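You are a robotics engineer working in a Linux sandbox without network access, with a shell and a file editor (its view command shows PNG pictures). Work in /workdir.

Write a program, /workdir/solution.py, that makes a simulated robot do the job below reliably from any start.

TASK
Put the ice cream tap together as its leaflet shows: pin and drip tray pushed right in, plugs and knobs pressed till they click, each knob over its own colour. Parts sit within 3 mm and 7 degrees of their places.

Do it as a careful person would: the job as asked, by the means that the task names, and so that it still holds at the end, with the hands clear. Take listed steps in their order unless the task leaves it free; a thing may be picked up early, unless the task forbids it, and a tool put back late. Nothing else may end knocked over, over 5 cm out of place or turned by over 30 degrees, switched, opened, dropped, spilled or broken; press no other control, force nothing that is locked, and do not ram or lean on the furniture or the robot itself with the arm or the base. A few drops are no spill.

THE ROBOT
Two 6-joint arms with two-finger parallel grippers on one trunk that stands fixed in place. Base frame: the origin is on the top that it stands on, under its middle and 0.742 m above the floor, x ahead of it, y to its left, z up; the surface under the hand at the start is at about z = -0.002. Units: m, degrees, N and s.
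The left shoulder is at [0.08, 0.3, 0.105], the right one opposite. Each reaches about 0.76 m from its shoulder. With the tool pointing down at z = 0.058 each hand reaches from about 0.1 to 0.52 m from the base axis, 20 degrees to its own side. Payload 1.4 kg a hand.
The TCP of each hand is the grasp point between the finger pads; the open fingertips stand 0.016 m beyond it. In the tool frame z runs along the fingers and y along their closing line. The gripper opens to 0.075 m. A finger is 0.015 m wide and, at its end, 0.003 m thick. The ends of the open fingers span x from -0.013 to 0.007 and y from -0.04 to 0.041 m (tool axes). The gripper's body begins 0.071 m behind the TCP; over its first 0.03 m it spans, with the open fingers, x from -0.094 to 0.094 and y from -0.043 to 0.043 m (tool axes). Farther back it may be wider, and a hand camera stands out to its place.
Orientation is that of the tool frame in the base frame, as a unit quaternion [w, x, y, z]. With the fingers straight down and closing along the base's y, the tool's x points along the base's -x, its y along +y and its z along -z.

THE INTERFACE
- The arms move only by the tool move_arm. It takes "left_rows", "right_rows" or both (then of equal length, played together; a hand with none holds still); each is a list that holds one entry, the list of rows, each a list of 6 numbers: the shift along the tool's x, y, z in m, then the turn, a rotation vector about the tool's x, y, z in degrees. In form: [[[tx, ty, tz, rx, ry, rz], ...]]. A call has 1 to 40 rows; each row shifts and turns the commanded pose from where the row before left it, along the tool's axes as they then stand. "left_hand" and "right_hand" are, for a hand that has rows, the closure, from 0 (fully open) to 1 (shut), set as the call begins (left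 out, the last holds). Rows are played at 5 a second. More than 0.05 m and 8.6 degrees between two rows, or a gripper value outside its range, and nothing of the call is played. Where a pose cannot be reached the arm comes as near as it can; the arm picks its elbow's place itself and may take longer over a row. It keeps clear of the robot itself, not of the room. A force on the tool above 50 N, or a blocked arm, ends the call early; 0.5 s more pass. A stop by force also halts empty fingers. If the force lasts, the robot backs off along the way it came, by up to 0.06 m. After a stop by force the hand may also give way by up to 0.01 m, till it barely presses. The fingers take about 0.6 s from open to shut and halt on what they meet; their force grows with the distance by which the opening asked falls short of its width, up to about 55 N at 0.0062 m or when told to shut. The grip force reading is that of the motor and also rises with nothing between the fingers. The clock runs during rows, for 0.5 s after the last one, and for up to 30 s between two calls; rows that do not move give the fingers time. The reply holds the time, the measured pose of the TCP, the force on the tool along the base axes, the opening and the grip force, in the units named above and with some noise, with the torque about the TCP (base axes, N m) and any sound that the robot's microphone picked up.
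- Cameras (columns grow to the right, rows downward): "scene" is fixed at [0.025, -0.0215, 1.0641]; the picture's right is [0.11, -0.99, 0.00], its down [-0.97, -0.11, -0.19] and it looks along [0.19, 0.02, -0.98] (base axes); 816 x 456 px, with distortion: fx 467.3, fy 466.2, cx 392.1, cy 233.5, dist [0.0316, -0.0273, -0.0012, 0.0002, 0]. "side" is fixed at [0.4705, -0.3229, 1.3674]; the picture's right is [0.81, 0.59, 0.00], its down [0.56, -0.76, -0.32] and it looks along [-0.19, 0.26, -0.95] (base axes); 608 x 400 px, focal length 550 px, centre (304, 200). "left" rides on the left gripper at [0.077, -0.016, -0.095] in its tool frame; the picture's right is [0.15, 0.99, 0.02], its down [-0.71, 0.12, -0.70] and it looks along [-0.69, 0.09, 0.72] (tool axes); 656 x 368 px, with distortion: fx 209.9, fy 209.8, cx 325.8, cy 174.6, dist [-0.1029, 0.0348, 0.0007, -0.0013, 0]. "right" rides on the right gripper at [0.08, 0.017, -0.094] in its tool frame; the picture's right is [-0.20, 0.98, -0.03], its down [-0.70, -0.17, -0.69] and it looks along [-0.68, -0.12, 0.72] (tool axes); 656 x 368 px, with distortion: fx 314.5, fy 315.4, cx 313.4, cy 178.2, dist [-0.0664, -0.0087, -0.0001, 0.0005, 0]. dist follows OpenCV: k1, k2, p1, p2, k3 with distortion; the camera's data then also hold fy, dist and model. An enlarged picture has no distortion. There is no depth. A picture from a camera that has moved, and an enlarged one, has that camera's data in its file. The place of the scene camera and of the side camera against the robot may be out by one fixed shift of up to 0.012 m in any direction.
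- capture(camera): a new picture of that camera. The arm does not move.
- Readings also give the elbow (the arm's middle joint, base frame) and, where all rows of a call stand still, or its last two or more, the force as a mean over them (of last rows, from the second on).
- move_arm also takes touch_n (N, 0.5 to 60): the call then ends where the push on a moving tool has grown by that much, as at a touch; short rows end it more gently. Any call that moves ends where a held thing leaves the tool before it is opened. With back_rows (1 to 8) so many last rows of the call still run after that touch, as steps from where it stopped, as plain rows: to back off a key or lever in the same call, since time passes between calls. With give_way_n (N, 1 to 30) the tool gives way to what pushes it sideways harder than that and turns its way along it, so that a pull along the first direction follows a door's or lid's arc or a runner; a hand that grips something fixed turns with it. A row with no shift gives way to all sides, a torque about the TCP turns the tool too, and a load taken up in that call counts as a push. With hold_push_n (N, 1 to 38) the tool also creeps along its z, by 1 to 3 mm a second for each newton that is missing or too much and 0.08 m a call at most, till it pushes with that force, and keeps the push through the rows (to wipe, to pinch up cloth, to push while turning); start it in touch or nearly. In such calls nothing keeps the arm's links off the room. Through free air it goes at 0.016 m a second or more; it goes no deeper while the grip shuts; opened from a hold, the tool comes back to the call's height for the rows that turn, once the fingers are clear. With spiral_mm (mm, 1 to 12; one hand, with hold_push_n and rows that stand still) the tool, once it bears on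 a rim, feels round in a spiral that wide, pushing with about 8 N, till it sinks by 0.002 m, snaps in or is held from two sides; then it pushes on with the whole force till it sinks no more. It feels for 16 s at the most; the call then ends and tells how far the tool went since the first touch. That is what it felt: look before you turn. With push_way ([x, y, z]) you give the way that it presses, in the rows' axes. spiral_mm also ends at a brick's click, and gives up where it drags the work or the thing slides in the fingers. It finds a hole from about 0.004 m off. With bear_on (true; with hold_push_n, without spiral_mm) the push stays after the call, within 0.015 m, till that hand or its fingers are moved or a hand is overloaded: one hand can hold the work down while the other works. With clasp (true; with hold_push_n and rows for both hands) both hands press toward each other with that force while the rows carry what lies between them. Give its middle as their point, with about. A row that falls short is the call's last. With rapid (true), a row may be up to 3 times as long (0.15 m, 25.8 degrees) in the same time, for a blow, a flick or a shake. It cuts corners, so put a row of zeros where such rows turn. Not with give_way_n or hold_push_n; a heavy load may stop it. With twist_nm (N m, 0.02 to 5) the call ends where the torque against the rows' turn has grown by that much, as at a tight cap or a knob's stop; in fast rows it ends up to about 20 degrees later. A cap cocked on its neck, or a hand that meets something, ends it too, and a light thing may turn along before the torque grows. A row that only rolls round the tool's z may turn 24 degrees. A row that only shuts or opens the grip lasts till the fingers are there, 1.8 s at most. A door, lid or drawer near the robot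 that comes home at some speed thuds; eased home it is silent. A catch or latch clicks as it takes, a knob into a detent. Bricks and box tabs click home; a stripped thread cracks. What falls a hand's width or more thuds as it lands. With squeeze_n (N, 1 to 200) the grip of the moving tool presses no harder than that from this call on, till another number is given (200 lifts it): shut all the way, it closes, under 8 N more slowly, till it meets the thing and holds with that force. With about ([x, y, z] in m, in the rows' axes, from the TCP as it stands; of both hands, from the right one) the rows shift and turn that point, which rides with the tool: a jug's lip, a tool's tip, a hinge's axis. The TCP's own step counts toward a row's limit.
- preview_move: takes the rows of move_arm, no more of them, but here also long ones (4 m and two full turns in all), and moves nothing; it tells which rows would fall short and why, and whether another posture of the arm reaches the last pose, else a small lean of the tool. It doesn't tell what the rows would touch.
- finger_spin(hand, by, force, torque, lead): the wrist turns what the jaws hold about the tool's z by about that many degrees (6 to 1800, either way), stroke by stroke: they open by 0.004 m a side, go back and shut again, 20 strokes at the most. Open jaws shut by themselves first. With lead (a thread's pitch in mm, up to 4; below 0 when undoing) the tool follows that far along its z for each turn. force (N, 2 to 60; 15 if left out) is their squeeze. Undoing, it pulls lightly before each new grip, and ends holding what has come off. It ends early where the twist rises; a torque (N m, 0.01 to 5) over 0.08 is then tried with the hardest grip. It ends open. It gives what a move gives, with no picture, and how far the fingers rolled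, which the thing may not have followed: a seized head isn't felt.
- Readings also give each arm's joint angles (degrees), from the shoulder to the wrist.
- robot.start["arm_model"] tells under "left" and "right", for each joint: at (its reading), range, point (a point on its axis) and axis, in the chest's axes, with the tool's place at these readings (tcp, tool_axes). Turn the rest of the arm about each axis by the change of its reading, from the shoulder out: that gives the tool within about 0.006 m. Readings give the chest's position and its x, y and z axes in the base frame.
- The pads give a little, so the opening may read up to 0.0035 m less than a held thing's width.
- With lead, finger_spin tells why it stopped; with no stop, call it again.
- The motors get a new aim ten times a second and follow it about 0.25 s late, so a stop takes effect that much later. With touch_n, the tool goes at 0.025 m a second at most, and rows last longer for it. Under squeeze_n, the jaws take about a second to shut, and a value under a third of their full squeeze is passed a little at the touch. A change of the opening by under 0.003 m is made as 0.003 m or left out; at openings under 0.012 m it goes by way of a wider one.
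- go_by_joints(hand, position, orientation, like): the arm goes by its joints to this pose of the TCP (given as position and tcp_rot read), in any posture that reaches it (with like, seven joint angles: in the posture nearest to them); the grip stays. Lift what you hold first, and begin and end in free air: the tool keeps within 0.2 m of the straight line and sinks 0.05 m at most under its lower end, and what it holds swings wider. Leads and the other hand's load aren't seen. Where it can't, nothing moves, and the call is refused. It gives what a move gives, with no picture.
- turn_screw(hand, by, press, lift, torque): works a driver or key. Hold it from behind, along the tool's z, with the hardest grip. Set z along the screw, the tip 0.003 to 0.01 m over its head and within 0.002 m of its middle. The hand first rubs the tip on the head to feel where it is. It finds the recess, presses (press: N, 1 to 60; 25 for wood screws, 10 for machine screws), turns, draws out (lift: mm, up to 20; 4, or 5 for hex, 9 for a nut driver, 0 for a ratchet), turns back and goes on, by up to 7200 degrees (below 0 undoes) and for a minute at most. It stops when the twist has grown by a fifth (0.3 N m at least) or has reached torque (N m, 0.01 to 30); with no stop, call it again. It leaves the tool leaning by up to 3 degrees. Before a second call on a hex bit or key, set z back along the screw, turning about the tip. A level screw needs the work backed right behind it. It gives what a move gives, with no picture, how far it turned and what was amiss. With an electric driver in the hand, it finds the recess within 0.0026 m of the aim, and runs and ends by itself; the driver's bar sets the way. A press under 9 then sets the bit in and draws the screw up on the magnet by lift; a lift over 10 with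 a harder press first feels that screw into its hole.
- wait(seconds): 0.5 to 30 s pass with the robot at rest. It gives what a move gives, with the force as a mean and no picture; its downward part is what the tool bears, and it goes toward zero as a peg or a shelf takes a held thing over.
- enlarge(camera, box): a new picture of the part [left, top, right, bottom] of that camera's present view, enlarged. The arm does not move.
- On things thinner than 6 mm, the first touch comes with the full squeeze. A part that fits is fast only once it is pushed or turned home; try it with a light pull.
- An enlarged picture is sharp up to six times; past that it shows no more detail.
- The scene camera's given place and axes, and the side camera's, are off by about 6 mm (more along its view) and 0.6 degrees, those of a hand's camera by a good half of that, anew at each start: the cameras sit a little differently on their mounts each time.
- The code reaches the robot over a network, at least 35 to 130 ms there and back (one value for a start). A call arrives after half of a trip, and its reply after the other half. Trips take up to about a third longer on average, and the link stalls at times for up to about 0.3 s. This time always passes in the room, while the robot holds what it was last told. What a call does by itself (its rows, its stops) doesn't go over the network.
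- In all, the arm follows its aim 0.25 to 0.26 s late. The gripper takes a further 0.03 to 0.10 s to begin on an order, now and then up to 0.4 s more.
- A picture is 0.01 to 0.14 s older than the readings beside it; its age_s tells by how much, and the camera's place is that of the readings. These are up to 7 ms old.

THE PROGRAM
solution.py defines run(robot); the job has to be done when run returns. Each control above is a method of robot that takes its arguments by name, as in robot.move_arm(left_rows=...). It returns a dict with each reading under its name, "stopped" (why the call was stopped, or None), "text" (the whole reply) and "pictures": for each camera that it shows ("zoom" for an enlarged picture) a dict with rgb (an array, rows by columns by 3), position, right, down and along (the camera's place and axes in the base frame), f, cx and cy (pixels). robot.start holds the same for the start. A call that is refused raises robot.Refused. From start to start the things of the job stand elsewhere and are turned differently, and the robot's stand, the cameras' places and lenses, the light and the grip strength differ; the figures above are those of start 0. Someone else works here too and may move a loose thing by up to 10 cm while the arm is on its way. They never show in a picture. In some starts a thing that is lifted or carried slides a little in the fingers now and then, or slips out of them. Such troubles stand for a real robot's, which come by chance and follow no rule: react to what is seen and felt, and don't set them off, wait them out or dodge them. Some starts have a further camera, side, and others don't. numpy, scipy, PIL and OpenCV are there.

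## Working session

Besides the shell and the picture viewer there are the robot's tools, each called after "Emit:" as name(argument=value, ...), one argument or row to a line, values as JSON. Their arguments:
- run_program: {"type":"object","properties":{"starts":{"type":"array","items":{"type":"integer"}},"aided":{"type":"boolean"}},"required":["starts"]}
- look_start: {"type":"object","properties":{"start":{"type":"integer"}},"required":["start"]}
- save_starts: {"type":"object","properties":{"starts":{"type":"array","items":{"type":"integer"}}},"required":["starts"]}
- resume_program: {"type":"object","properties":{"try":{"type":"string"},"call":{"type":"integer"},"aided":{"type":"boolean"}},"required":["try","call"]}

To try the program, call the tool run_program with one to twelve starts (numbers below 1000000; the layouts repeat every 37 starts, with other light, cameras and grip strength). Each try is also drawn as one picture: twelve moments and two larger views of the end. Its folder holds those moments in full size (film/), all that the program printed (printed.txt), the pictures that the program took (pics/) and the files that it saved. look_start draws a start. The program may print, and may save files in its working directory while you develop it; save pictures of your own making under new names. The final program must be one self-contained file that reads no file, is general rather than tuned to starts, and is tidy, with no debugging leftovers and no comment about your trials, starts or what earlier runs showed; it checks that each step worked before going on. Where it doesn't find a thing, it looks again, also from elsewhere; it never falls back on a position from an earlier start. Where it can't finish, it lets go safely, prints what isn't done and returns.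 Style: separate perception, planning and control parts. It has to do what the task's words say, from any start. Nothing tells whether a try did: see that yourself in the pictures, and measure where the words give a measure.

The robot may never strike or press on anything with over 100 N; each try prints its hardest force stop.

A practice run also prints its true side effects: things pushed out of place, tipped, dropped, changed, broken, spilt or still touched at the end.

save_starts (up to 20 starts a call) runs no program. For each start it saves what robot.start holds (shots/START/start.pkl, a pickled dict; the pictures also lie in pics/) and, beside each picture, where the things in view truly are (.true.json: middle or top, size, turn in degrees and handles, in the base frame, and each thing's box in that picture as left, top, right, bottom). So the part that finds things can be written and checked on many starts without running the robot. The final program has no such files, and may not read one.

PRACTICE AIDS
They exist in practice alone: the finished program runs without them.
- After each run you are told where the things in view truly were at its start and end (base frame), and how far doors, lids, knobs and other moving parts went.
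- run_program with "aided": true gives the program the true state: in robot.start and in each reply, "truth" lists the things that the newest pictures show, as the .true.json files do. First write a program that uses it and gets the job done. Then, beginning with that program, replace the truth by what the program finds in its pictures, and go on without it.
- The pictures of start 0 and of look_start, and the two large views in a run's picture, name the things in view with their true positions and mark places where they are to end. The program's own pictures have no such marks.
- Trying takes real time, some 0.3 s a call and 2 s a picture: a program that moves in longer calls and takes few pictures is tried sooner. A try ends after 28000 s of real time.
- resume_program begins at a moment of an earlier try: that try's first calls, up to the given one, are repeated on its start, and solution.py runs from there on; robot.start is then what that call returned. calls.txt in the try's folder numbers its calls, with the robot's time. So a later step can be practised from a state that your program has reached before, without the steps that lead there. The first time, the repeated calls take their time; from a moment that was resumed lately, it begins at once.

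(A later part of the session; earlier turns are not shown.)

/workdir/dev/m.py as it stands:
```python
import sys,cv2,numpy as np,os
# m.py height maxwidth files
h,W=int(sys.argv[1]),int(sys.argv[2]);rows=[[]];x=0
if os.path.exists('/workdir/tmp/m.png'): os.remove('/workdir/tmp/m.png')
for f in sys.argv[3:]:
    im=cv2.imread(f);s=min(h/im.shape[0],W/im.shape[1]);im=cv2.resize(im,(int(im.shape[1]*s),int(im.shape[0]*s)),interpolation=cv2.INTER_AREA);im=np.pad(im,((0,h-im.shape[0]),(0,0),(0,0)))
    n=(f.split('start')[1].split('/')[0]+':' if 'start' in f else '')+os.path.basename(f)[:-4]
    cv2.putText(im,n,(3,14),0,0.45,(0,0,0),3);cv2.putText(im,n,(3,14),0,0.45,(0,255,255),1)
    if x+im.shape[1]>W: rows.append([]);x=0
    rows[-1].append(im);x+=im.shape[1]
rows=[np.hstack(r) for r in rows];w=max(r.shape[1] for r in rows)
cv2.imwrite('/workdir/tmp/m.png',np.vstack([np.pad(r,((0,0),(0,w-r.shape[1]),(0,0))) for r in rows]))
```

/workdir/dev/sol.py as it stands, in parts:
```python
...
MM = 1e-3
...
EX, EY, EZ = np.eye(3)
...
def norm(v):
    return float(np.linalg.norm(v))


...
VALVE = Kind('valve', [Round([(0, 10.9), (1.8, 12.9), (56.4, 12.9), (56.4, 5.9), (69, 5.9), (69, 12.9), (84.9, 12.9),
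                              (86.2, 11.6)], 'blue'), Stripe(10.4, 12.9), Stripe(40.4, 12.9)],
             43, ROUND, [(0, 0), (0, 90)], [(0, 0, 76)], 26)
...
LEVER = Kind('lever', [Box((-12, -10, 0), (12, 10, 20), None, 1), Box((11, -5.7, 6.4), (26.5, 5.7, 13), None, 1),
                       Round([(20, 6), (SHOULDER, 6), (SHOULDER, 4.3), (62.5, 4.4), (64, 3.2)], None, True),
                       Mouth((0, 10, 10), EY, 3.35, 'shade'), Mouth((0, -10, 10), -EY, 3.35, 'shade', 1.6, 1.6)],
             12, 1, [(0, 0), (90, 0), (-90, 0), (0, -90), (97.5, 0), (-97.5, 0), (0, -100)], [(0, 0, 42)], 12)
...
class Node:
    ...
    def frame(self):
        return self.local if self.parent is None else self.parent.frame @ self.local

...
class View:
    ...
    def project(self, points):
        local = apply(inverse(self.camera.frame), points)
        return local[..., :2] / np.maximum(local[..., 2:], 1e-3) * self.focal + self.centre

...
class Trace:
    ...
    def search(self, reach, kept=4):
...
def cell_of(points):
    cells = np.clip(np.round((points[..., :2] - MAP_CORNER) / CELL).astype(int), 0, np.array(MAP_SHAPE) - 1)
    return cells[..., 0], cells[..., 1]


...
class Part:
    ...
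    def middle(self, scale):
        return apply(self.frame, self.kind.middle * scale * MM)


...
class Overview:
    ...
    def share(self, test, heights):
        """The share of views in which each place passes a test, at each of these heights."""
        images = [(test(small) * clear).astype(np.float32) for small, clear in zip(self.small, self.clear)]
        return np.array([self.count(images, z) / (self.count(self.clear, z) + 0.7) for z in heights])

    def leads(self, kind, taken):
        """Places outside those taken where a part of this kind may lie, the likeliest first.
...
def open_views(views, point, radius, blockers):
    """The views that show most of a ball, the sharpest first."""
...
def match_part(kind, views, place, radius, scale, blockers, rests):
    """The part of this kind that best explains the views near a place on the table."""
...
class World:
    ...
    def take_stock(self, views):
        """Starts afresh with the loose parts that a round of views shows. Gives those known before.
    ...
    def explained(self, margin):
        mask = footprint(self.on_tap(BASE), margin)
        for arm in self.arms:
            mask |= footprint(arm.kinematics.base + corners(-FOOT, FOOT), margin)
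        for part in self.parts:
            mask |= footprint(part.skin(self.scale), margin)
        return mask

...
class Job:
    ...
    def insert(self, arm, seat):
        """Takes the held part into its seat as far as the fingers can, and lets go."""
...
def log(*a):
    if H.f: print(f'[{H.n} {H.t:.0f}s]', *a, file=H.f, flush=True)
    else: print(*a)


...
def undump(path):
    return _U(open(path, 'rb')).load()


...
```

Emit:
run_program(
  starts=[150,151,152,153,154,155,156,157,158,159,29,123],
)

```text
start 150: the program ran to its end; ended at 191 s after 68 calls; force stops 0; side effects: none; picture: runs/032_start150/film.png
truly, at the start (base frame, m): draw valve middle [0.161, 0.088, 0.033], turned 163.0 degrees; draw lever middle [0.366, -0.194, 0.023], turned -79.0 degrees; draw valve middle [0.425, -0.192, 0.033], turned 36.0 degrees; draw lever middle [0.13, -0.167, 0.023], turned 35.0 degrees; draw valve middle [0.399, 0.167, 0.033], turned 121.0 degrees; draw lever middle [0.471, 0.059, 0.023], turned -56.0 degrees; pivot pin middle [0.365, -0.243, -0.003], turned -179.0 degrees; drip tray middle [0.146, -0.024, 0.001], turned 177.0 degrees; lever knob middle [0.195, 0.165, 0.003], turned -149.0 degrees; lever knob middle [0.369, 0.206, 0.003], turned -123.0 degrees; lever knob middle [0.342, 0.148, 0.003], turned 159.0 degrees; bleed plug middle [0.155, 0.244, 0.001], turned 155.0 degrees; bleed plug middle [0.237, 0.256, 0.001], turned 37.0 degrees; sump filter middle [0.399, 0.311, 0.021], turned 89.0 degrees; spindle nut middle [0.332, 0.284, 0.0], turned 62.0 degrees; rinse jet middle [0.415, 0.411, 0.0], turned 146.0 degrees
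truly, at the end (base frame, m): draw valve middle [0.161, 0.088, 0.033], turned 163.0 degrees; draw lever middle [0.366, -0.194, 0.023], turned -79.0 degrees; draw valve middle [0.425, -0.192, 0.033], turned 36.0 degrees; draw lever middle [0.13, -0.167, 0.023], turned 35.0 degrees; draw valve middle [0.399, 0.167, 0.033], turned 121.0 degrees; draw lever middle [0.471, 0.059, 0.023], turned -56.0 degrees; pivot pin middle [0.365, -0.243, -0.003], turned -179.0 degrees; drip tray middle [0.146, -0.024, 0.001], turned 177.0 degrees; lever knob middle [0.195, 0.165, 0.003], turned -149.0 degrees; lever knob middle [0.369, 0.206, 0.003], turned -123.0 degrees; lever knob middle [0.342, 0.148, 0.003], turned 159.0 degrees; bleed plug middle [0.155, 0.244, 0.001], turned 155.0 degrees; bleed plug middle [0.237, 0.256, 0.001], turned 37.0 degrees; ice cream tap middle [0.356, -0.038, 0.058], turned -89.0 degrees; sump filter middle [0.399, 0.311, 0.021], turned 89.0 degrees; leaflet middle [0.612, -0.034, 0.123], turned -89.0 degrees

start 151: the program ran to its end; ended at 177 s after 64 calls; force stops 0; side effects: none; picture: runs/032_start151/film.png
truly, at the start (base frame, m): draw valve middle [0.18, -0.22, 0.038], turned 115.0 degrees; draw lever middle [0.314, 0.131, 0.027], turned 6.0 degrees; draw valve middle [0.277, -0.379, 0.038], turned 42.0 degrees; draw lever middle [0.15, 0.18, 0.027], turned 158.0 degrees; draw valve middle [0.323, 0.231, 0.038], turned 118.0 degrees; draw lever middle [0.421, -0.222, 0.027], turned 83.0 degrees; pivot pin middle [0.359, -0.286, 0.002], turned 160.0 degrees; drip tray middle [0.169, -0.023, 0.005], turned 81.0 degrees; lever knob middle [0.44, 0.054, 0.012], turned 56.0 degrees; lever knob middle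 [0.509, 0.111, 0.008], turned 129.0 degrees; lever knob middle [0.358, 0.123, 0.008], turned -44.0 degrees; bleed plug middle [0.542, 0.154, 0.005], turned 120.0 degrees; bleed plug middle [0.399, 0.21, 0.005], turned 81.0 degrees; spindle nut middle [0.4, 0.287, 0.005], turned 134.0 degrees; rinse jet middle [0.396, 0.337, 0.004], turned 116.0 degrees; sump filter middle [0.483, 0.267, 0.023], turned 59.0 degrees
truly, at the end (base frame, m): draw valve middle [0.18, -0.22, 0.038], turned 115.0 degrees; draw lever middle [0.314, 0.131, 0.027], turned 6.0 degrees; draw valve middle [0.277, -0.379, 0.038], turned 42.0 degrees; draw lever middle [0.15, 0.18, 0.027], turned 158.0 degrees; draw valve middle [0.323, 0.231, 0.038], turned 118.0 degrees; draw lever middle [0.421, -0.222, 0.027], turned 83.0 degrees; pivot pin middle [0.359, -0.286, 0.002], turned 160.0 degrees; drip tray middle [0.169, -0.023, 0.005], turned 81.0 degrees; lever knob middle [0.44, 0.054, 0.012], turned 56.0 degrees; lever knob middle [0.509, 0.111, 0.008], turned 129.0 degrees; lever knob middle [0.358, 0.123, 0.008], turned -44.0 degrees; bleed plug middle [0.542, 0.154, 0.005], turned 120.0 degrees; bleed plug middle [0.399, 0.21, 0.005], turned 81.0 degrees; thumb nut middle [0.203, -0.43, 0.102], turned -116.0 degrees; pump cover middle [0.175, -0.485, 0.074], turned -116.0 degrees; roller retainer middle [0.181, -0.488, 0.075], turned -116.0 degrees

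start 152: the program ran to its end; ended at 169 s after 60 calls; force stops 0; side effects: none; picture: runs/032_start152/film.png
truly, at the start (base frame, m): draw valve middle [0.508, -0.162, 0.034], turned -20.0 degrees; draw lever middle [0.252, -0.02, 0.023], turned -81.0 degrees; draw valve middle [0.226, 0.054, 0.034], turned 125.0 degrees; draw lever middle [0.495, -0.123, 0.023], turned 124.0 degrees; draw valve middle [0.379, 0.162, 0.034], turned 127.0 degrees; draw lever middle [0.496, 0.343, 0.023], turned 179.0 degrees; pivot pin middle [0.394, -0.166, -0.001], turned -175.0 degrees; drip tray middle [0.15, 0.034, 0.002], turned 103.0 degrees; lever knob middle [0.442, 0.266, 0.009], turned 108.0 degrees; lever knob middle [0.476, 0.151, 0.004], turned 75.0 degrees; lever knob middle [0.247, 0.144, 0.004], turned 22.0 degrees; bleed plug middle [0.201, 0.215, 0.002], turned 97.0 degrees; bleed plug middle [0.296, 0.294, 0.002], turned 48.0 degrees; sump filter middle [0.371, 0.336, 0.02], turned 86.0 degrees; thumb nut middle [0.293, -0.359, 0.098], turned -74.0 degrees; pump roller middle [0.333, -0.411, 0.052], turned 106.0 degrees
truly, at the end (base frame, m): draw valve middle [0.508, -0.162, 0.034], turned -20.0 degrees; draw lever middle [0.252, -0.02, 0.023], turned -81.0 degrees; draw valve middle [0.226, 0.054, 0.034], turned 125.0 degrees; draw lever middle [0.495, -0.123, 0.023], turned 124.0 degrees; draw valve middle [0.379, 0.162, 0.034], turned 127.0 degrees; draw lever middle [0.496, 0.343, 0.023], turned 179.0 degrees; pivot pin middle [0.394, -0.166, -0.001], turned -175.0 degrees; drip tray middle [0.15, 0.034, 0.002], turned 103.0 degrees; lever knob middle [0.442, 0.266, 0.009], turned 108.0 degrees; lever knob middle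 [0.476, 0.151, 0.004], turned 75.0 degrees; lever knob middle [0.247, 0.144, 0.004], turned 22.0 degrees; bleed plug middle [0.201, 0.215, 0.002], turned 97.0 degrees; bleed plug middle [0.296, 0.294, 0.002], turned 48.0 degrees; ice cream tap middle [0.37, 0.026, 0.058], turned -82.0 degrees; spindle nut middle [0.298, 0.356, 0.002], turned 83.0 degrees; rinse jet middle [0.266, 0.436, 0.001], turned 98.0 degrees

start 153: the program ran to its end; ended at 128 s after 57 calls; force stops 0; side effects: none; picture: runs/032_start153/film.png
truly, at the start (base frame, m): draw valve middle [0.268, 0.063, 0.039], turned -87.0 degrees; draw lever middle [0.177, 0.086, 0.029], turned -148.0 degrees; draw valve middle [0.418, -0.158, 0.039], turned -15.0 degrees; draw lever middle [0.46, 0.198, 0.029], turned -114.0 degrees; draw valve middle [0.511, 0.0, 0.039], turned -75.0 degrees; draw lever middle [0.367, 0.129, 0.029], turned -28.0 degrees; pivot pin middle [0.419, -0.242, 0.004], turned -162.0 degrees; drip tray middle [0.271, -0.089, 0.008], turned -78.0 degrees; lever knob middle [0.28, 0.118, 0.01], turned -168.0 degrees; lever knob middle [0.31, 0.156, 0.01], turned -49.0 degrees; lever knob middle [0.454, 0.14, 0.01], turned -131.0 degrees; bleed plug middle [0.243, 0.157, 0.008], turned -11.0 degrees; bleed plug middle [0.389, 0.248, 0.008], turned -32.0 degrees; sump filter middle [0.365, 0.316, 0.024], turned 131.0 degrees; thumb nut middle [0.391, -0.424, 0.101], turned -74.0 degrees; pump roller middle [0.339, -0.316, 0.01], turned 97.0 degrees
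truly, at the end (base frame, m): draw valve middle [0.268, 0.063, 0.039], turned -87.0 degrees; draw lever middle [0.177, 0.086, 0.029], turned -148.0 degrees; draw valve middle [0.418, -0.158, 0.039], turned -15.0 degrees; draw lever middle [0.46, 0.198, 0.029], turned -114.0 degrees; draw valve middle [0.511, 0.0, 0.039], turned -75.0 degrees; draw lever middle [0.367, 0.129, 0.029], turned -28.0 degrees; pivot pin middle [0.419, -0.242, 0.004], turned -162.0 degrees; drip tray middle [0.271, -0.089, 0.008], turned -78.0 degrees; lever knob middle [0.28, 0.118, 0.01], turned -168.0 degrees; lever knob middle [0.31, 0.156, 0.01], turned -49.0 degrees; lever knob middle [0.454, 0.14, 0.01], turned -131.0 degrees; bleed plug middle [0.243, 0.157, 0.008], turned -11.0 degrees; bleed plug middle [0.389, 0.248, 0.008], turned -32.0 degrees; thumb nut middle [0.391, -0.424, 0.101], turned -74.0 degrees; pump cover middle [0.408, -0.482, 0.075], turned -74.0 degrees; roller retainer middle [0.413, -0.48, 0.076], turned -74.0 degrees

start 154: the program ran to its end; ended at 123 s after 56 calls; force stops 0; side effects: none; picture: runs/032_start154/film.png
truly, at the start (base frame, m): draw valve middle [0.315, 0.082, 0.036], turned -175.0 degrees; draw lever middle [0.547, -0.13, 0.025], turned -30.0 degrees; draw valve middle [0.213, 0.034, 0.036], turned 171.0 degrees; draw lever middle [0.295, 0.147, 0.025], turned -133.0 degrees; draw valve middle [0.31, -0.205, 0.036], turned 178.0 degrees; draw lever middle [0.394, -0.208, 0.025], turned -174.0 degrees; pivot pin middle [0.421, -0.278, 0.0], turned -163.0 degrees; drip tray middle [0.207, -0.159, 0.003], turned -90.0 degrees; lever knob middle [0.254, 0.088, 0.006], turned -118.0 degrees; lever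 knob middle [0.433, 0.145, 0.006], turned 118.0 degrees; lever knob middle [0.45, 0.254, 0.006], turned 49.0 degrees; bleed plug middle [0.338, 0.193, 0.004], turned -105.0 degrees; bleed plug middle [0.383, 0.22, 0.004], turned -68.0 degrees; sump filter middle [0.433, 0.359, 0.021], turned 116.0 degrees; spindle nut middle [0.317, 0.315, 0.004], turned 109.0 degrees; rinse jet middle [0.367, 0.379, 0.002], turned 95.0 degrees
truly, at the end (base frame, m): draw valve middle [0.315, 0.082, 0.036], turned -175.0 degrees; draw lever middle [0.547, -0.13, 0.025], turned -30.0 degrees; draw valve middle [0.213, 0.034, 0.036], turned 171.0 degrees; draw lever middle [0.295, 0.147, 0.025], turned -133.0 degrees; draw valve middle [0.31, -0.205, 0.036], turned 178.0 degrees; draw lever middle [0.394, -0.208, 0.025], turned -174.0 degrees; pivot pin middle [0.421, -0.278, 0.0], turned -163.0 degrees; drip tray middle [0.207, -0.159, 0.003], turned -90.0 degrees; lever knob middle [0.254, 0.088, 0.006], turned -118.0 degrees; lever knob middle [0.433, 0.145, 0.006], turned 118.0 degrees; lever knob middle [0.45, 0.254, 0.006], turned 49.0 degrees; bleed plug middle [0.338, 0.193, 0.004], turned -105.0 degrees; bleed plug middle [0.383, 0.22, 0.004], turned -68.0 degrees; thumb nut middle [0.346, -0.437, 0.1], turned -74.0 degrees; pump cover middle [0.363, -0.497, 0.073], turned -74.0 degrees; roller retainer middle [0.369, -0.495, 0.074], turned -74.0 degrees

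start 155: the program ran to its end; ended at 128 s after 56 calls; force stops 0; side effects: none; picture: runs/032_start155/film.png
truly, at the start (base frame, m): draw valve middle [0.129, -0.004, 0.043], turned -144.0 degrees; draw lever middle [0.2, 0.015, 0.031], turned 111.0 degrees; draw valve middle [0.15, -0.068, 0.043], turned -97.0 degrees; draw lever middle [0.381, -0.384, 0.031], turned -70.0 degrees; draw valve middle [0.131, -0.148, 0.043], turned -176.0 degrees; draw lever middle [0.324, 0.089, 0.031], turned -40.0 degrees; pivot pin middle [0.439, -0.314, 0.004], turned -174.0 degrees; drip tray middle [0.253, -0.128, 0.008], turned -80.0 degrees; lever knob middle [0.453, 0.119, 0.01], turned -30.0 degrees; lever knob middle [0.431, 0.072, 0.01], turned -103.0 degrees; lever knob middle [0.355, 0.026, 0.01], turned -89.0 degrees; bleed plug middle [0.27, 0.103, 0.008], turned 82.0 degrees; bleed plug middle [0.403, 0.197, 0.008], turned -25.0 degrees; sump filter middle [0.438, 0.25, 0.025], turned 61.0 degrees; rinse jet middle [0.359, 0.333, 0.006], turned 102.0 degrees; rinse jet middle [0.316, 0.293, 0.006], turned 62.0 degrees
truly, at the end (base frame, m): draw valve middle [0.129, -0.004, 0.043], turned -144.0 degrees; draw lever middle [0.2, 0.015, 0.031], turned 111.0 degrees; draw valve middle [0.15, -0.068, 0.043], turned -97.0 degrees; draw lever middle [0.381, -0.384, 0.031], turned -70.0 degrees; draw valve middle [0.131, -0.148, 0.043], turned -176.0 degrees; draw lever middle [0.324, 0.089, 0.031], turned -40.0 degrees; pivot pin middle [0.439, -0.314, 0.004], turned -174.0 degrees; drip tray middle [0.253, -0.128, 0.008], turned -80.0 degrees; lever knob middle [0.453, 0.119, 0.01], turned -30.0 degrees; lever knob middle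 [0.431, 0.072, 0.01], turned -103.0 degrees; lever knob middle [0.355, 0.026, 0.01], turned -89.0 degrees; bleed plug middle [0.27, 0.103, 0.008], turned 82.0 degrees; bleed plug middle [0.403, 0.197, 0.008], turned -25.0 degrees; thumb nut middle [0.332, -0.498, 0.098], turned -46.0 degrees; pump cover middle [0.373, -0.541, 0.072], turned -46.0 degrees; pump roller middle [0.307, -0.407, 0.008], turned 141.0 degrees

start 156: the program ran to its end; ended at 160 s after 60 calls; force stops 0; side effects: none; picture: runs/032_start156/film.png
truly, at the start (base frame, m): draw valve middle [0.234, 0.172, 0.036], turned -51.0 degrees; draw lever middle [0.386, -0.11, 0.025], turned -153.0 degrees; draw valve middle [0.165, -0.172, 0.036], turned -37.0 degrees; draw lever middle [0.39, 0.19, 0.025], turned -123.0 degrees; draw valve middle [0.156, 0.209, 0.036], turned 0.0 degrees; draw lever middle [0.328, -0.262, 0.025], turned 149.0 degrees; pivot pin middle [0.353, -0.157, 0.0], turned 176.0 degrees; drip tray middle [0.165, 0.03, 0.003], turned -73.0 degrees; lever knob middle [0.263, 0.216, 0.006], turned 84.0 degrees; lever knob middle [0.33, 0.246, 0.006], turned -118.0 degrees; lever knob middle [0.178, 0.256, 0.006], turned 1.0 degrees; bleed plug middle [0.294, 0.316, 0.004], turned 20.0 degrees; bleed plug middle [0.498, 0.351, 0.004], turned 0.0 degrees; thumb nut middle [0.224, -0.373, 0.098], turned -75.0 degrees; sump filter middle [0.382, 0.393, 0.022], turned 86.0 degrees; pump roller middle [0.213, -0.315, 0.005], turned 62.0 degrees
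truly, at the end (base frame, m): draw valve middle [0.234, 0.172, 0.036], turned -51.0 degrees; draw lever middle [0.386, -0.11, 0.025], turned -153.0 degrees; draw valve middle [0.165, -0.172, 0.036], turned -37.0 degrees; draw lever middle [0.39, 0.19, 0.025], turned -123.0 degrees; draw valve middle [0.156, 0.209, 0.036], turned 0.0 degrees; draw lever middle [0.328, -0.262, 0.025], turned 149.0 degrees; pivot pin middle [0.353, -0.157, 0.0], turned 176.0 degrees; drip tray middle [0.165, 0.03, 0.003], turned -73.0 degrees; lever knob middle [0.263, 0.216, 0.006], turned 84.0 degrees; lever knob middle [0.33, 0.246, 0.006], turned -118.0 degrees; lever knob middle [0.178, 0.256, 0.006], turned 1.0 degrees; bleed plug middle [0.294, 0.316, 0.004], turned 20.0 degrees; bleed plug middle [0.498, 0.351, 0.004], turned 0.0 degrees; ice cream tap middle [0.339, 0.028, 0.06], turned -82.0 degrees; leaflet middle [0.577, 0.066, 0.126], turned -86.0 degrees; leaflet middle [0.475, -0.411, 0.126], turned -86.0 degrees

start 157: the program ran to its end; ended at 123 s after 56 calls; force stops 0; side effects: none; picture: runs/032_start157/film.png
truly, at the start (base frame, m): draw valve middle [0.193, 0.127, 0.039], turned -1.0 degrees; draw lever middle [0.26, -0.187, 0.028], turned 61.0 degrees; draw valve middle [0.477, 0.285, 0.039], turned -156.0 degrees; draw lever middle [0.516, -0.073, 0.028], turned -33.0 degrees; draw valve middle [0.295, 0.226, 0.039], turned 172.0 degrees; draw lever middle [0.259, 0.027, 0.028], turned 64.0 degrees; pivot pin middle [0.396, -0.213, 0.003], turned -178.0 degrees; drip tray middle [0.139, -0.038, 0.006], turned 71.0 degrees; lever knob middle [0.252, 0.191, 0.009], turned -40.0 degrees; lever knob middle [0.266, 0.102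, 0.013], turned 125.0 degrees; lever knob middle [0.389, 0.202, 0.009], turned 47.0 degrees; bleed plug middle [0.231, 0.294, 0.007], turned 102.0 degrees; bleed plug middle [0.378, 0.154, 0.007], turned 165.0 degrees; thumb nut middle [0.317, -0.366, 0.097], turned -86.0 degrees; sump filter middle [0.4, 0.384, 0.026], turned 91.0 degrees; pump roller middle [0.344, -0.423, 0.053], turned 94.0 degrees
truly, at the end (base frame, m): draw valve middle [0.193, 0.127, 0.039], turned -1.0 degrees; draw lever middle [0.26, -0.187, 0.028], turned 61.0 degrees; draw valve middle [0.477, 0.285, 0.039], turned -156.0 degrees; draw lever middle [0.516, -0.073, 0.028], turned -33.0 degrees; draw valve middle [0.295, 0.226, 0.039], turned 172.0 degrees; draw lever middle [0.259, 0.027, 0.028], turned 64.0 degrees; pivot pin middle [0.396, -0.213, 0.003], turned -178.0 degrees; drip tray middle [0.139, -0.038, 0.006], turned 71.0 degrees; lever knob middle [0.252, 0.191, 0.009], turned -40.0 degrees; lever knob middle [0.266, 0.102, 0.013], turned 125.0 degrees; lever knob middle [0.389, 0.202, 0.009], turned 47.0 degrees; bleed plug middle [0.231, 0.294, 0.007], turned 102.0 degrees; bleed plug middle [0.378, 0.154, 0.007], turned 165.0 degrees; thumb nut middle [0.317, -0.366, 0.097], turned -86.0 degrees; thumb nut middle [0.326, -0.483, 0.097], turned -86.0 degrees; pump cover middle [0.321, -0.425, 0.071], turned -86.0 degrees

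start 158: the program ran to its end; ended at 174 s after 64 calls; force stops 0; side effects: none; picture: runs/032_start158/film.png
truly, at the start (base frame, m): draw valve middle [0.351, 0.116, 0.035], turned -70.0 degrees; draw lever middle [0.479, 0.104, 0.024], turned -74.0 degrees; draw valve middle [0.151, -0.128, 0.035], turned 50.0 degrees; draw lever middle [0.485, -0.118, 0.024], turned 79.0 degrees; draw valve middle [0.619, 0.206, 0.035], turned 1.0 degrees; draw lever middle [0.196, -0.183, 0.024], turned 85.0 degrees; pivot pin middle [0.326, -0.288, -0.003], turned -169.0 degrees; drip tray middle [0.233, -0.064, 0.001], turned -93.0 degrees; lever knob middle [0.162, 0.005, 0.003], turned -166.0 degrees; lever knob middle [0.481, 0.031, 0.003], turned -50.0 degrees; lever knob middle [0.482, 0.172, 0.003], turned 86.0 degrees; bleed plug middle [0.27, 0.115, 0.001], turned 172.0 degrees; bleed plug middle [0.392, 0.175, 0.001], turned 153.0 degrees; sump filter middle [0.441, 0.26, 0.017], turned 121.0 degrees; rinse jet middle [0.413, 0.33, 0.0], turned 51.0 degrees; spindle nut middle [0.349, 0.307, 0.0], turned 101.0 degrees
truly, at the end (base frame, m): draw valve middle [0.351, 0.116, 0.035], turned -70.0 degrees; draw lever middle [0.479, 0.104, 0.024], turned -74.0 degrees; draw valve middle [0.151, -0.128, 0.035], turned 50.0 degrees; draw lever middle [0.485, -0.118, 0.024], turned 79.0 degrees; draw valve middle [0.619, 0.206, 0.035], turned 1.0 degrees; draw lever middle [0.196, -0.183, 0.024], turned 85.0 degrees; pivot pin middle [0.326, -0.288, -0.003], turned -169.0 degrees; drip tray middle [0.233, -0.064, 0.001], turned -93.0 degrees; lever knob middle [0.162, 0.005, 0.003], turned -166.0 degrees; lever knob middle [0.481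, 0.031, 0.003], turned -50.0 degrees; lever knob middle [0.482, 0.172, 0.003], turned 86.0 degrees; bleed plug middle [0.27, 0.115, 0.001], turned 172.0 degrees; bleed plug middle [0.392, 0.175, 0.001], turned 153.0 degrees; ice cream tap middle [0.367, -0.085, 0.061], turned -95.0 degrees; spacer sleeve middle [0.297, 0.325, 0.003], turned 139.0 degrees; rinse jet middle [0.354, 0.373, 0.0], turned 81.0 degrees

start 159: the program ran to its end; ended at 191 s after 68 calls; force stops 0; side effects: none; picture: runs/032_start159/film.png
truly, at the start (base frame, m): draw valve middle [0.446, 0.146, 0.035], turned -4.0 degrees; draw lever middle [0.471, -0.184, 0.025], turned 84.0 degrees; draw valve middle [0.308, 0.084, 0.035], turned -51.0 degrees; draw lever middle [0.382, 0.203, 0.025], turned 104.0 degrees; draw valve middle [0.405, -0.187, 0.035], turned -138.0 degrees; draw lever middle [0.266, -0.264, 0.025], turned 132.0 degrees; pivot pin middle [0.418, -0.242, 0.001], turned -170.0 degrees; drip tray middle [0.175, -0.005, 0.004], turned -49.0 degrees; lever knob middle [0.342, 0.15, 0.006], turned -64.0 degrees; lever knob middle [0.401, 0.13, 0.006], turned -93.0 degrees; lever knob middle [0.288, 0.155, 0.006], turned 125.0 degrees; bleed plug middle [0.21, 0.255, 0.004], turned 159.0 degrees; bleed plug middle [0.426, 0.268, 0.004], turned -36.0 degrees; spindle nut middle [0.334, 0.319, 0.004], turned 145.0 degrees; sump filter middle [0.411, 0.384, 0.024], turned 133.0 degrees; pump roller middle [0.292, -0.305, 0.005], turned 51.0 degrees
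truly, at the end (base frame, m): draw valve middle [0.446, 0.146, 0.035], turned -4.0 degrees; draw lever middle [0.471, -0.184, 0.025], turned 84.0 degrees; draw valve middle [0.308, 0.084, 0.035], turned -51.0 degrees; draw lever middle [0.382, 0.203, 0.025], turned 104.0 degrees; draw valve middle [0.405, -0.187, 0.035], turned -138.0 degrees; draw lever middle [0.266, -0.264, 0.025], turned 132.0 degrees; pivot pin middle [0.418, -0.242, 0.001], turned -170.0 degrees; drip tray middle [0.175, -0.005, 0.004], turned -49.0 degrees; lever knob middle [0.342, 0.15, 0.006], turned -64.0 degrees; lever knob middle [0.401, 0.13, 0.006], turned -93.0 degrees; lever knob middle [0.288, 0.155, 0.006], turned 125.0 degrees; bleed plug middle [0.21, 0.255, 0.004], turned 159.0 degrees; bleed plug middle [0.426, 0.268, 0.004], turned -36.0 degrees; ice cream tap middle [0.384, -0.028, 0.059], turned -77.0 degrees; pump roller middle [0.292, -0.305, 0.005], turned 51.0 degrees; spindle nut middle [0.334, 0.319, 0.004], turned 145.0 degrees

start 29: the program ran to its end; ended at 161 s after 60 calls; force stops 0; side effects: none; picture: runs/032_start29/film.png
truly, at the start (base frame, m): draw valve middle [0.091, -0.08, 0.042], turned 48.0 degrees; draw lever middle [0.138, 0.049, 0.031], turned -1.0 degrees; draw valve middle [0.154, -0.242, 0.042], turned -70.0 degrees; draw lever middle [0.402, 0.125, 0.031], turned 180.0 degrees; draw valve middle [0.447, -0.069, 0.042], turned -134.0 degrees; draw lever middle [0.253, 0.213, 0.031], turned 71.0 degrees; pivot pin middle [0.291, -0.264, 0.004], turned 178.0 degrees; drip tray middle [0.202, -0.021, 0.007], turned -100.0 degrees; lever knob middle [0.305, 0.082, 0.01], turned 85.0 degrees; lever knob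 middle [0.225, 0.151, 0.01], turned -67.0 degrees; lever knob middle [0.513, 0.162, 0.01], turned 142.0 degrees; bleed plug middle [0.334, 0.217, 0.008], turned 37.0 degrees; bleed plug middle [0.425, 0.206, 0.008], turned 124.0 degrees; spindle nut middle [0.402, 0.303, 0.007], turned 113.0 degrees; rinse jet middle [0.439, 0.349, 0.006], turned 86.0 degrees; spacer sleeve middle [0.343, 0.357, 0.011], turned 71.0 degrees
truly, at the end (base frame, m): draw valve middle [0.091, -0.08, 0.042], turned 48.0 degrees; draw lever middle [0.138, 0.049, 0.031], turned -1.0 degrees; draw valve middle [0.154, -0.242, 0.042], turned -70.0 degrees; draw lever middle [0.402, 0.125, 0.031], turned 180.0 degrees; draw valve middle [0.447, -0.069, 0.042], turned -134.0 degrees; draw lever middle [0.253, 0.213, 0.031], turned 71.0 degrees; pivot pin middle [0.291, -0.264, 0.004], turned 178.0 degrees; drip tray middle [0.202, -0.021, 0.007], turned -100.0 degrees; lever knob middle [0.305, 0.082, 0.01], turned 85.0 degrees; lever knob middle [0.225, 0.151, 0.01], turned -67.0 degrees; lever knob middle [0.513, 0.162, 0.01], turned 142.0 degrees; bleed plug middle [0.334, 0.217, 0.008], turned 37.0 degrees; bleed plug middle [0.425, 0.206, 0.008], turned 124.0 degrees; ice cream tap middle [0.332, -0.073, 0.068], turned -102.0 degrees; thumb nut middle [0.125, -0.441, 0.101], turned -104.0 degrees; sump filter middle [0.511, 0.25, 0.023], turned 114.0 degrees

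start 123: the program ran to its end; ended at 244 s after 83 calls; force stops 0; side effects: none; picture: runs/032_start123/film.png
truly, at the start (base frame, m): draw valve middle [0.307, 0.234, 0.038], turned -111.0 degrees; draw lever middle [0.366, -0.393, 0.027], turned -48.0 degrees; draw valve middle [0.501, -0.194, 0.038], turned 45.0 degrees; draw lever middle [0.319, 0.09, 0.027], turned 28.0 degrees; draw valve middle [0.514, -0.1, 0.038], turned 21.0 degrees; draw lever middle [0.438, -0.209, 0.027], turned 118.0 degrees; pivot pin middle [0.422, -0.276, 0.001], turned -171.0 degrees; drip tray middle [0.194, -0.043, 0.004], turned 87.0 degrees; lever knob middle [0.426, 0.089, 0.007], turned 159.0 degrees; lever knob middle [0.196, 0.105, 0.007], turned 48.0 degrees; lever knob middle [0.38, 0.172, 0.007], turned -112.0 degrees; bleed plug middle [0.289, 0.177, 0.004], turned 49.0 degrees; bleed plug middle [0.48, 0.248, 0.004], turned 175.0 degrees; sump filter middle [0.405, 0.292, 0.024], turned 141.0 degrees; rinse jet middle [0.426, 0.369, 0.002], turned 132.0 degrees; rinse jet middle [0.342, 0.358, 0.002], turned 62.0 degrees
truly, at the end (base frame, m): draw valve middle [0.307, 0.234, 0.038], turned -111.0 degrees; draw lever middle [0.366, -0.393, 0.027], turned -48.0 degrees; draw valve middle [0.501, -0.194, 0.038], turned 45.0 degrees; draw lever middle [0.319, 0.09, 0.027], turned 28.0 degrees; draw valve middle [0.514, -0.1, 0.038], turned 21.0 degrees; draw lever middle [0.438, -0.209, 0.027], turned 118.0 degrees; pivot pin middle [0.422, -0.276, 0.001], turned -171.0 degrees; drip tray middle [0.194, -0.043, 0.004], turned 87.0 degrees; lever knob middle [0.426, 0.089, 0.007], turned 159.0 degrees; lever knob middle [0.196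, 0.105, 0.007], turned 48.0 degrees; lever knob middle [0.38, 0.172, 0.007], turned -112.0 degrees; bleed plug middle [0.289, 0.177, 0.004], turned 49.0 degrees; bleed plug middle [0.48, 0.248, 0.004], turned 175.0 degrees; thumb nut middle [0.349, -0.472, 0.094], turned -87.0 degrees; pump cover middle [0.352, -0.53, 0.068], turned -87.0 degrees; roller retainer middle [0.358, -0.53, 0.069], turned -87.0 degrees
```

```bash
cd /workdir && python3 - <<'E'
import re,ast,numpy as np,collections
S=[150,151,152,153,154,155,156,157,158,159,123]
tot={30:collections.defaultdict(list),32:collections.defaultdict(list)}
for s in S:
    for r in (30,32):
        L=open(f'runs/0{r}_start{s}/dbg/log.txt').read().split('CHECKPOINT')[0]
        st=ast.literal_eval(re.search(r'stock (.*)',L).group(1))
        for k,v in st: tot[r][k].append(v)
        rec=re.findall(r'recognise (\D+) ([\d.]+)',L)
        print(s,r,len(st),' '.join(f'{k[:2]}{v*100:.0f}' for k,v in st),'| taps',len(re.findall('  tap ',L)),rec)
for r in tot: print(r,{k:round(np.mean(v),2) for k,v in tot[r].items()})
E
grep -h SETBACK runs/032*/dbg/log.txt; python3 dev/m.py 230 1600 $(for s in 150 151 152 153 154 155 156 157 158 159 123; do ls runs/030_start$s/dbg/*_map.png | head -1; ls runs/032_start$s/dbg/*_map.png | head -1; done) runs/032_start29/dbg/*_map.png
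```

```text
150 30 13 dr81 va75 va67 va65 pl62 pl60 va57 be66 co61 pi56 le47 le44 le42 | taps 43 [('lever', '0.59'), ('lever', '0.61'), ('lever', '0.68')]
150 32 13 dr75 va74 va72 va70 pl64 pl63 va55 be63 co58 pi53 le46 le43 le42 | taps 61 [('lever', '0.61'), ('lever', '0.6'), ('lever', '0.67')]
151 30 13 dr89 va79 va71 va69 pl74 pl70 va72 be56 co75 pi54 le62 le58 le54 | taps 43 []
151 32 13 dr87 va81 va79 va71 pl72 pl71 va72 be67 co77 pi59 le60 le50 le47 | taps 29 [('lever', '0.7'), ('lever', '0.65')]
152 30 13 dr86 va79 va71 va68 pl78 pl74 va68 be64 co72 pi59 le54 le53 le53 | taps 41 []
152 32 13 dr87 va77 va74 va63 pl77 pl75 va55 be63 co73 pi62 le54 le53 le47 | taps 43 [('lever', '0.66')]
153 30 13 dr86 va81 va78 va66 pl77 pl76 va72 be65 co81 pi56 le60 le55 le51 | taps 27 []
153 32 13 dr91 va81 va81 va73 pl79 pl75 va68 be64 co80 pi65 le55 le54 le52 | taps 29 []
154 30 13 dr91 va84 va82 va78 pl79 pl76 va56 be54 co87 pi56 le54 le52 le48 | taps 26 [('lever', '0.52')]
154 32 13 dr89 va85 va78 va76 pl77 pl69 va61 be67 co87 pi58 le56 le52 le50 | taps 80 []
155 30 13 dr48 va76 va75 va70 pl78 pl71 va70 be80 co87 pi58 le61 le53 le53 | taps 58 [('drip tray', '0.83')]
155 32 13 dr86 va78 va72 va70 pl77 pl73 va75 be78 co81 pi61 le59 le58 le53 | taps 46 []
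156 30 13 dr90 va81 va78 va70 pl80 pl78 va61 be82 co76 pi55 le51 le51 le45 | taps 76 [('lever', '0.58')]
156 32 13 dr88 va84 va83 va81 pl80 pl78 va57 be83 co87 pi56 le59 le50 le45 | taps 95 [('lever', '0.6')]
157 30 13 dr91 va76 va76 va74 pl71 pl60 va63 be76 co82 pi56 le58 le55 le49 | taps 43 [('lever', '0.65')]
157 32 13 dr91 va80 va74 va74 pl71 pl63 va58 be69 co82 pi63 le57 le55 le51 | taps 49 []
158 30 13 dr84 va86 va77 va73 pl77 pl76 va66 be80 co83 pi55 le65 le58 le51 | taps 44 []
158 32 13 dr81 va83 va80 va76 pl78 pl75 va62 be79 co88 pi57 le63 le59 le42 | taps 30 [('lever', '0.31'), ('lever', '0.62')]
159 30 13 dr87 va79 va78 va77 pl76 pl72 va65 be71 co61 pi51 le50 le49 le48 | taps 41 [('lever', '0.65'), ('lever', '0.72')]
159 32 13 dr85 va76 va76 va76 pl77 pl69 va68 be58 co60 pi56 le50 le46 le46 | taps 44 [('lever', '0.63'), ('lever', '0.73'), ('lever', '0.63')]
123 30 13 dr87 va73 va69 va60 pl72 pl70 va57 be72 co80 pi53 le57 le50 le49 | taps 42 [('lever', '0.65'), ('lever', '0.63')]
123 32 12 dr85 va75 va61 pl71 pl71 va62 be66 co79 pi62 le59 le58 le34 | taps 29 [('lever', '0.23'), ('valve', '0.65'), ('lever', '0.11'), ('lever', '0.25'), ('lever', '0.21'), ('lever', '0.23')]
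30 {'drip ': np.float64(0.84), 'valve': np.float64(0.75), 'plug': np.float64(0.73), 'vanil': np.float64(0.64), 'berry': np.float64(0.7), 'cocoa': np.float64(0.77), 'pin': np.float64(0.55), 'lever': np.float64(0.53)}
32 {'drip ': np.float64(0.86), 'valve': np.float64(0.76), 'plug': np.float64(0.73), 'vanil': np.float64(0.63), 'berry': np.float64(0.69), 'cocoa': np.float64(0.77), 'pin': np.float64(0.59), 'lever': np.float64(0.52)}
```

View /workdir/tmp/m.png

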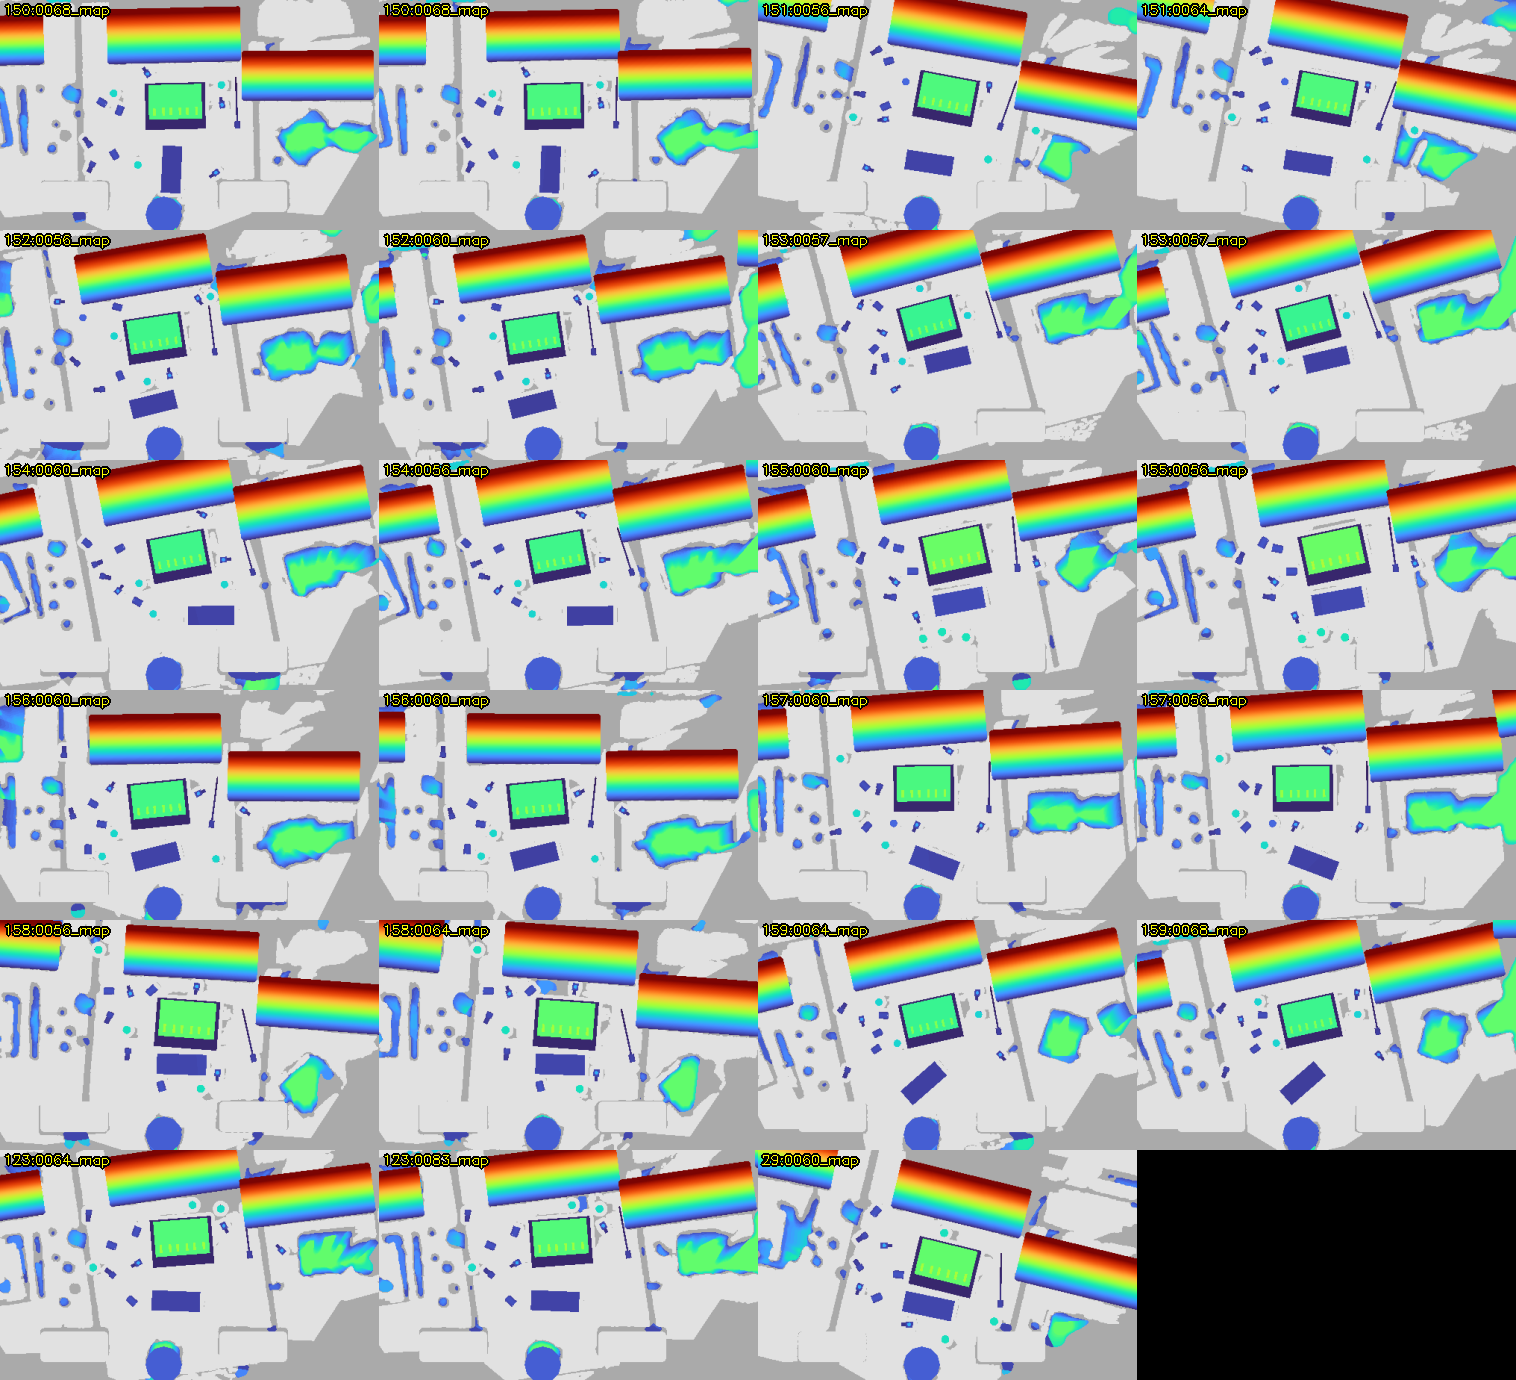

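```bash
cd /workdir && cat > dev/t_lead.py <<'E'
import sys,glob,os,re; sys.path.insert(0,'/workdir/dev')
from sol import *
run,s=sys.argv[1:3]; target=np.array(list(map(float,sys.argv[3:5])))
w,views=undump(sorted(glob.glob(f'/workdir/runs/0{run}_start{s}/dbg/*_survey.pkl'))[0])
w.take_stock(views)
print([(p.kind.name,p.middle(w.scale).round(3),round(p.support,2)) for p in w.parts if p.kind in (LEVER,VALVE)])
w.parts=[p for p in w.parts if p.kind is not LEVER]
o=w.overview; L=o.leads(LEVER,w.explained(3*MM))
print(len(L)); 
for i,l in enumerate(L[:40]): print(i,l.round(3),'<<<' if norm(l[:2]-target)<0.03 else '')
t=np.array([*target,w.table])
vs=open_views(o.views,t+0.012*EZ,min(LEVER.radius,40)*MM,o.blockers)
print(len(vs))
p=match_part(LEVER,vs[:3],t,0.017,w.scale,o.blockers,[0]); print(p.support,p.middle(w.scale))
crops=[]
for v in vs[:8]:
    c=v.project(t+0.025*EZ); r=v.focal*0.07/norm(t-v.camera.frame[:3,3])
    crops.append(cv2.resize(cv2.getRectSubPix(np.clip(v.rgb,0,255).astype(np.uint8),(int(2*r),int(2*r)),tuple(map(float,c))),(300,300))[...,::-1])
sh=o.share(o.glitter,[0.008,0.02,0.035,0.05]); sh=sh.min(0)+0.3*sh[:2].min(0)
i,j=cell_of(t)
for m in (sh*255,o.bare*255): crops.append(cv2.cvtColor(cv2.resize(np.clip(m[i-30:i+30,j-30:j+30],0,255).astype(np.uint8)[::-1,::-1],(300,300),interpolation=0),cv2.COLOR_GRAY2BGR))
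crops+=[crops[0]*0]*(-len(crops)%5)
cv2.imwrite('/workdir/tmp/m.png',np.vstack([np.hstack(crops[k:k+5]) for k in range(0,len(crops),5)]))
E
python3 dev/t_lead.py 32 123 0.366 -0.393
```

```text
[('valve', array([ 0.522, -0.19 ,  0.035]), 0.75), ('valve', array([0.325, 0.237, 0.035]), 0.61), ('lever', array([0.341, 0.086, 0.004]), 0.59), ('lever', array([ 0.465, -0.203,  0.004]), 0.58), ('lever', array([0.21 , 0.334, 0.004]), 0.34)]
173
0 [ 0.208  0.332 -0.008] 
1 [ 0.252 -0.06  -0.008] 
2 [ 0.342  0.083 -0.008] 
3 [ 0.255 -0.003 -0.008] 
4 [ 0.32   0.325 -0.008] 
5 [ 0.262 -0.375 -0.008] 
6 [ 0.22   0.462 -0.008] 
7 [ 0.3   -0.48  -0.008] 
8 [ 0.045 -0.185 -0.008] 
9 [ 0.457 -0.2   -0.008] 
10 [ 0.24   0.047 -0.008] 
11 [ 0.122  0.318 -0.008] 
12 [ 0.327 -0.08  -0.008] 
13 [-0.003 -0.255 -0.008] 
14 [ 0.648 -0.353 -0.008] 
15 [ 0.2    0.047 -0.008] 
16 [ 0.125 -0.315 -0.008] 
17 [ 0.12   0.19  -0.008] 
18 [ 0.33  -0.115 -0.008] 
19 [-0.015 -0.04  -0.008] 
20 [ 0.128 -0.282 -0.008] 
21 [ 0.325 -0.05  -0.008] 
22 [ 0.35  -0.295 -0.008] 
23 [ 0.322 -0.015 -0.008] 
24 [ 0.32   0.005 -0.008] 
25 [ 0.042  0.182 -0.008] 
26 [ 0.388 -0.39  -0.008] <<<
27 [ 0.235  0.405 -0.008] 
28 [ 0.213  0.5   -0.008] 
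29 [ 0.683  0.197 -0.008] 
30 [-0.01   0.04  -0.008] 
31 [ 0.172 -0.05  -0.008] 
32 [ 0.175  0.015 -0.008] 
33 [ 0.425  0.485 -0.008] 
34 [ 0.17  -0.083 -0.008] 
35 [-0.045  0.015 -0.008] 
36 [ 0.125 -0.202 -0.008] 
37 [ 0.21  -0.13  -0.008] 
38 [ 0.118  0.41  -0.008] 
39 [ 0.395 -0.17  -0.008] 
7
0.5528108454759241 [ 0.382 -0.396  0.004]
```

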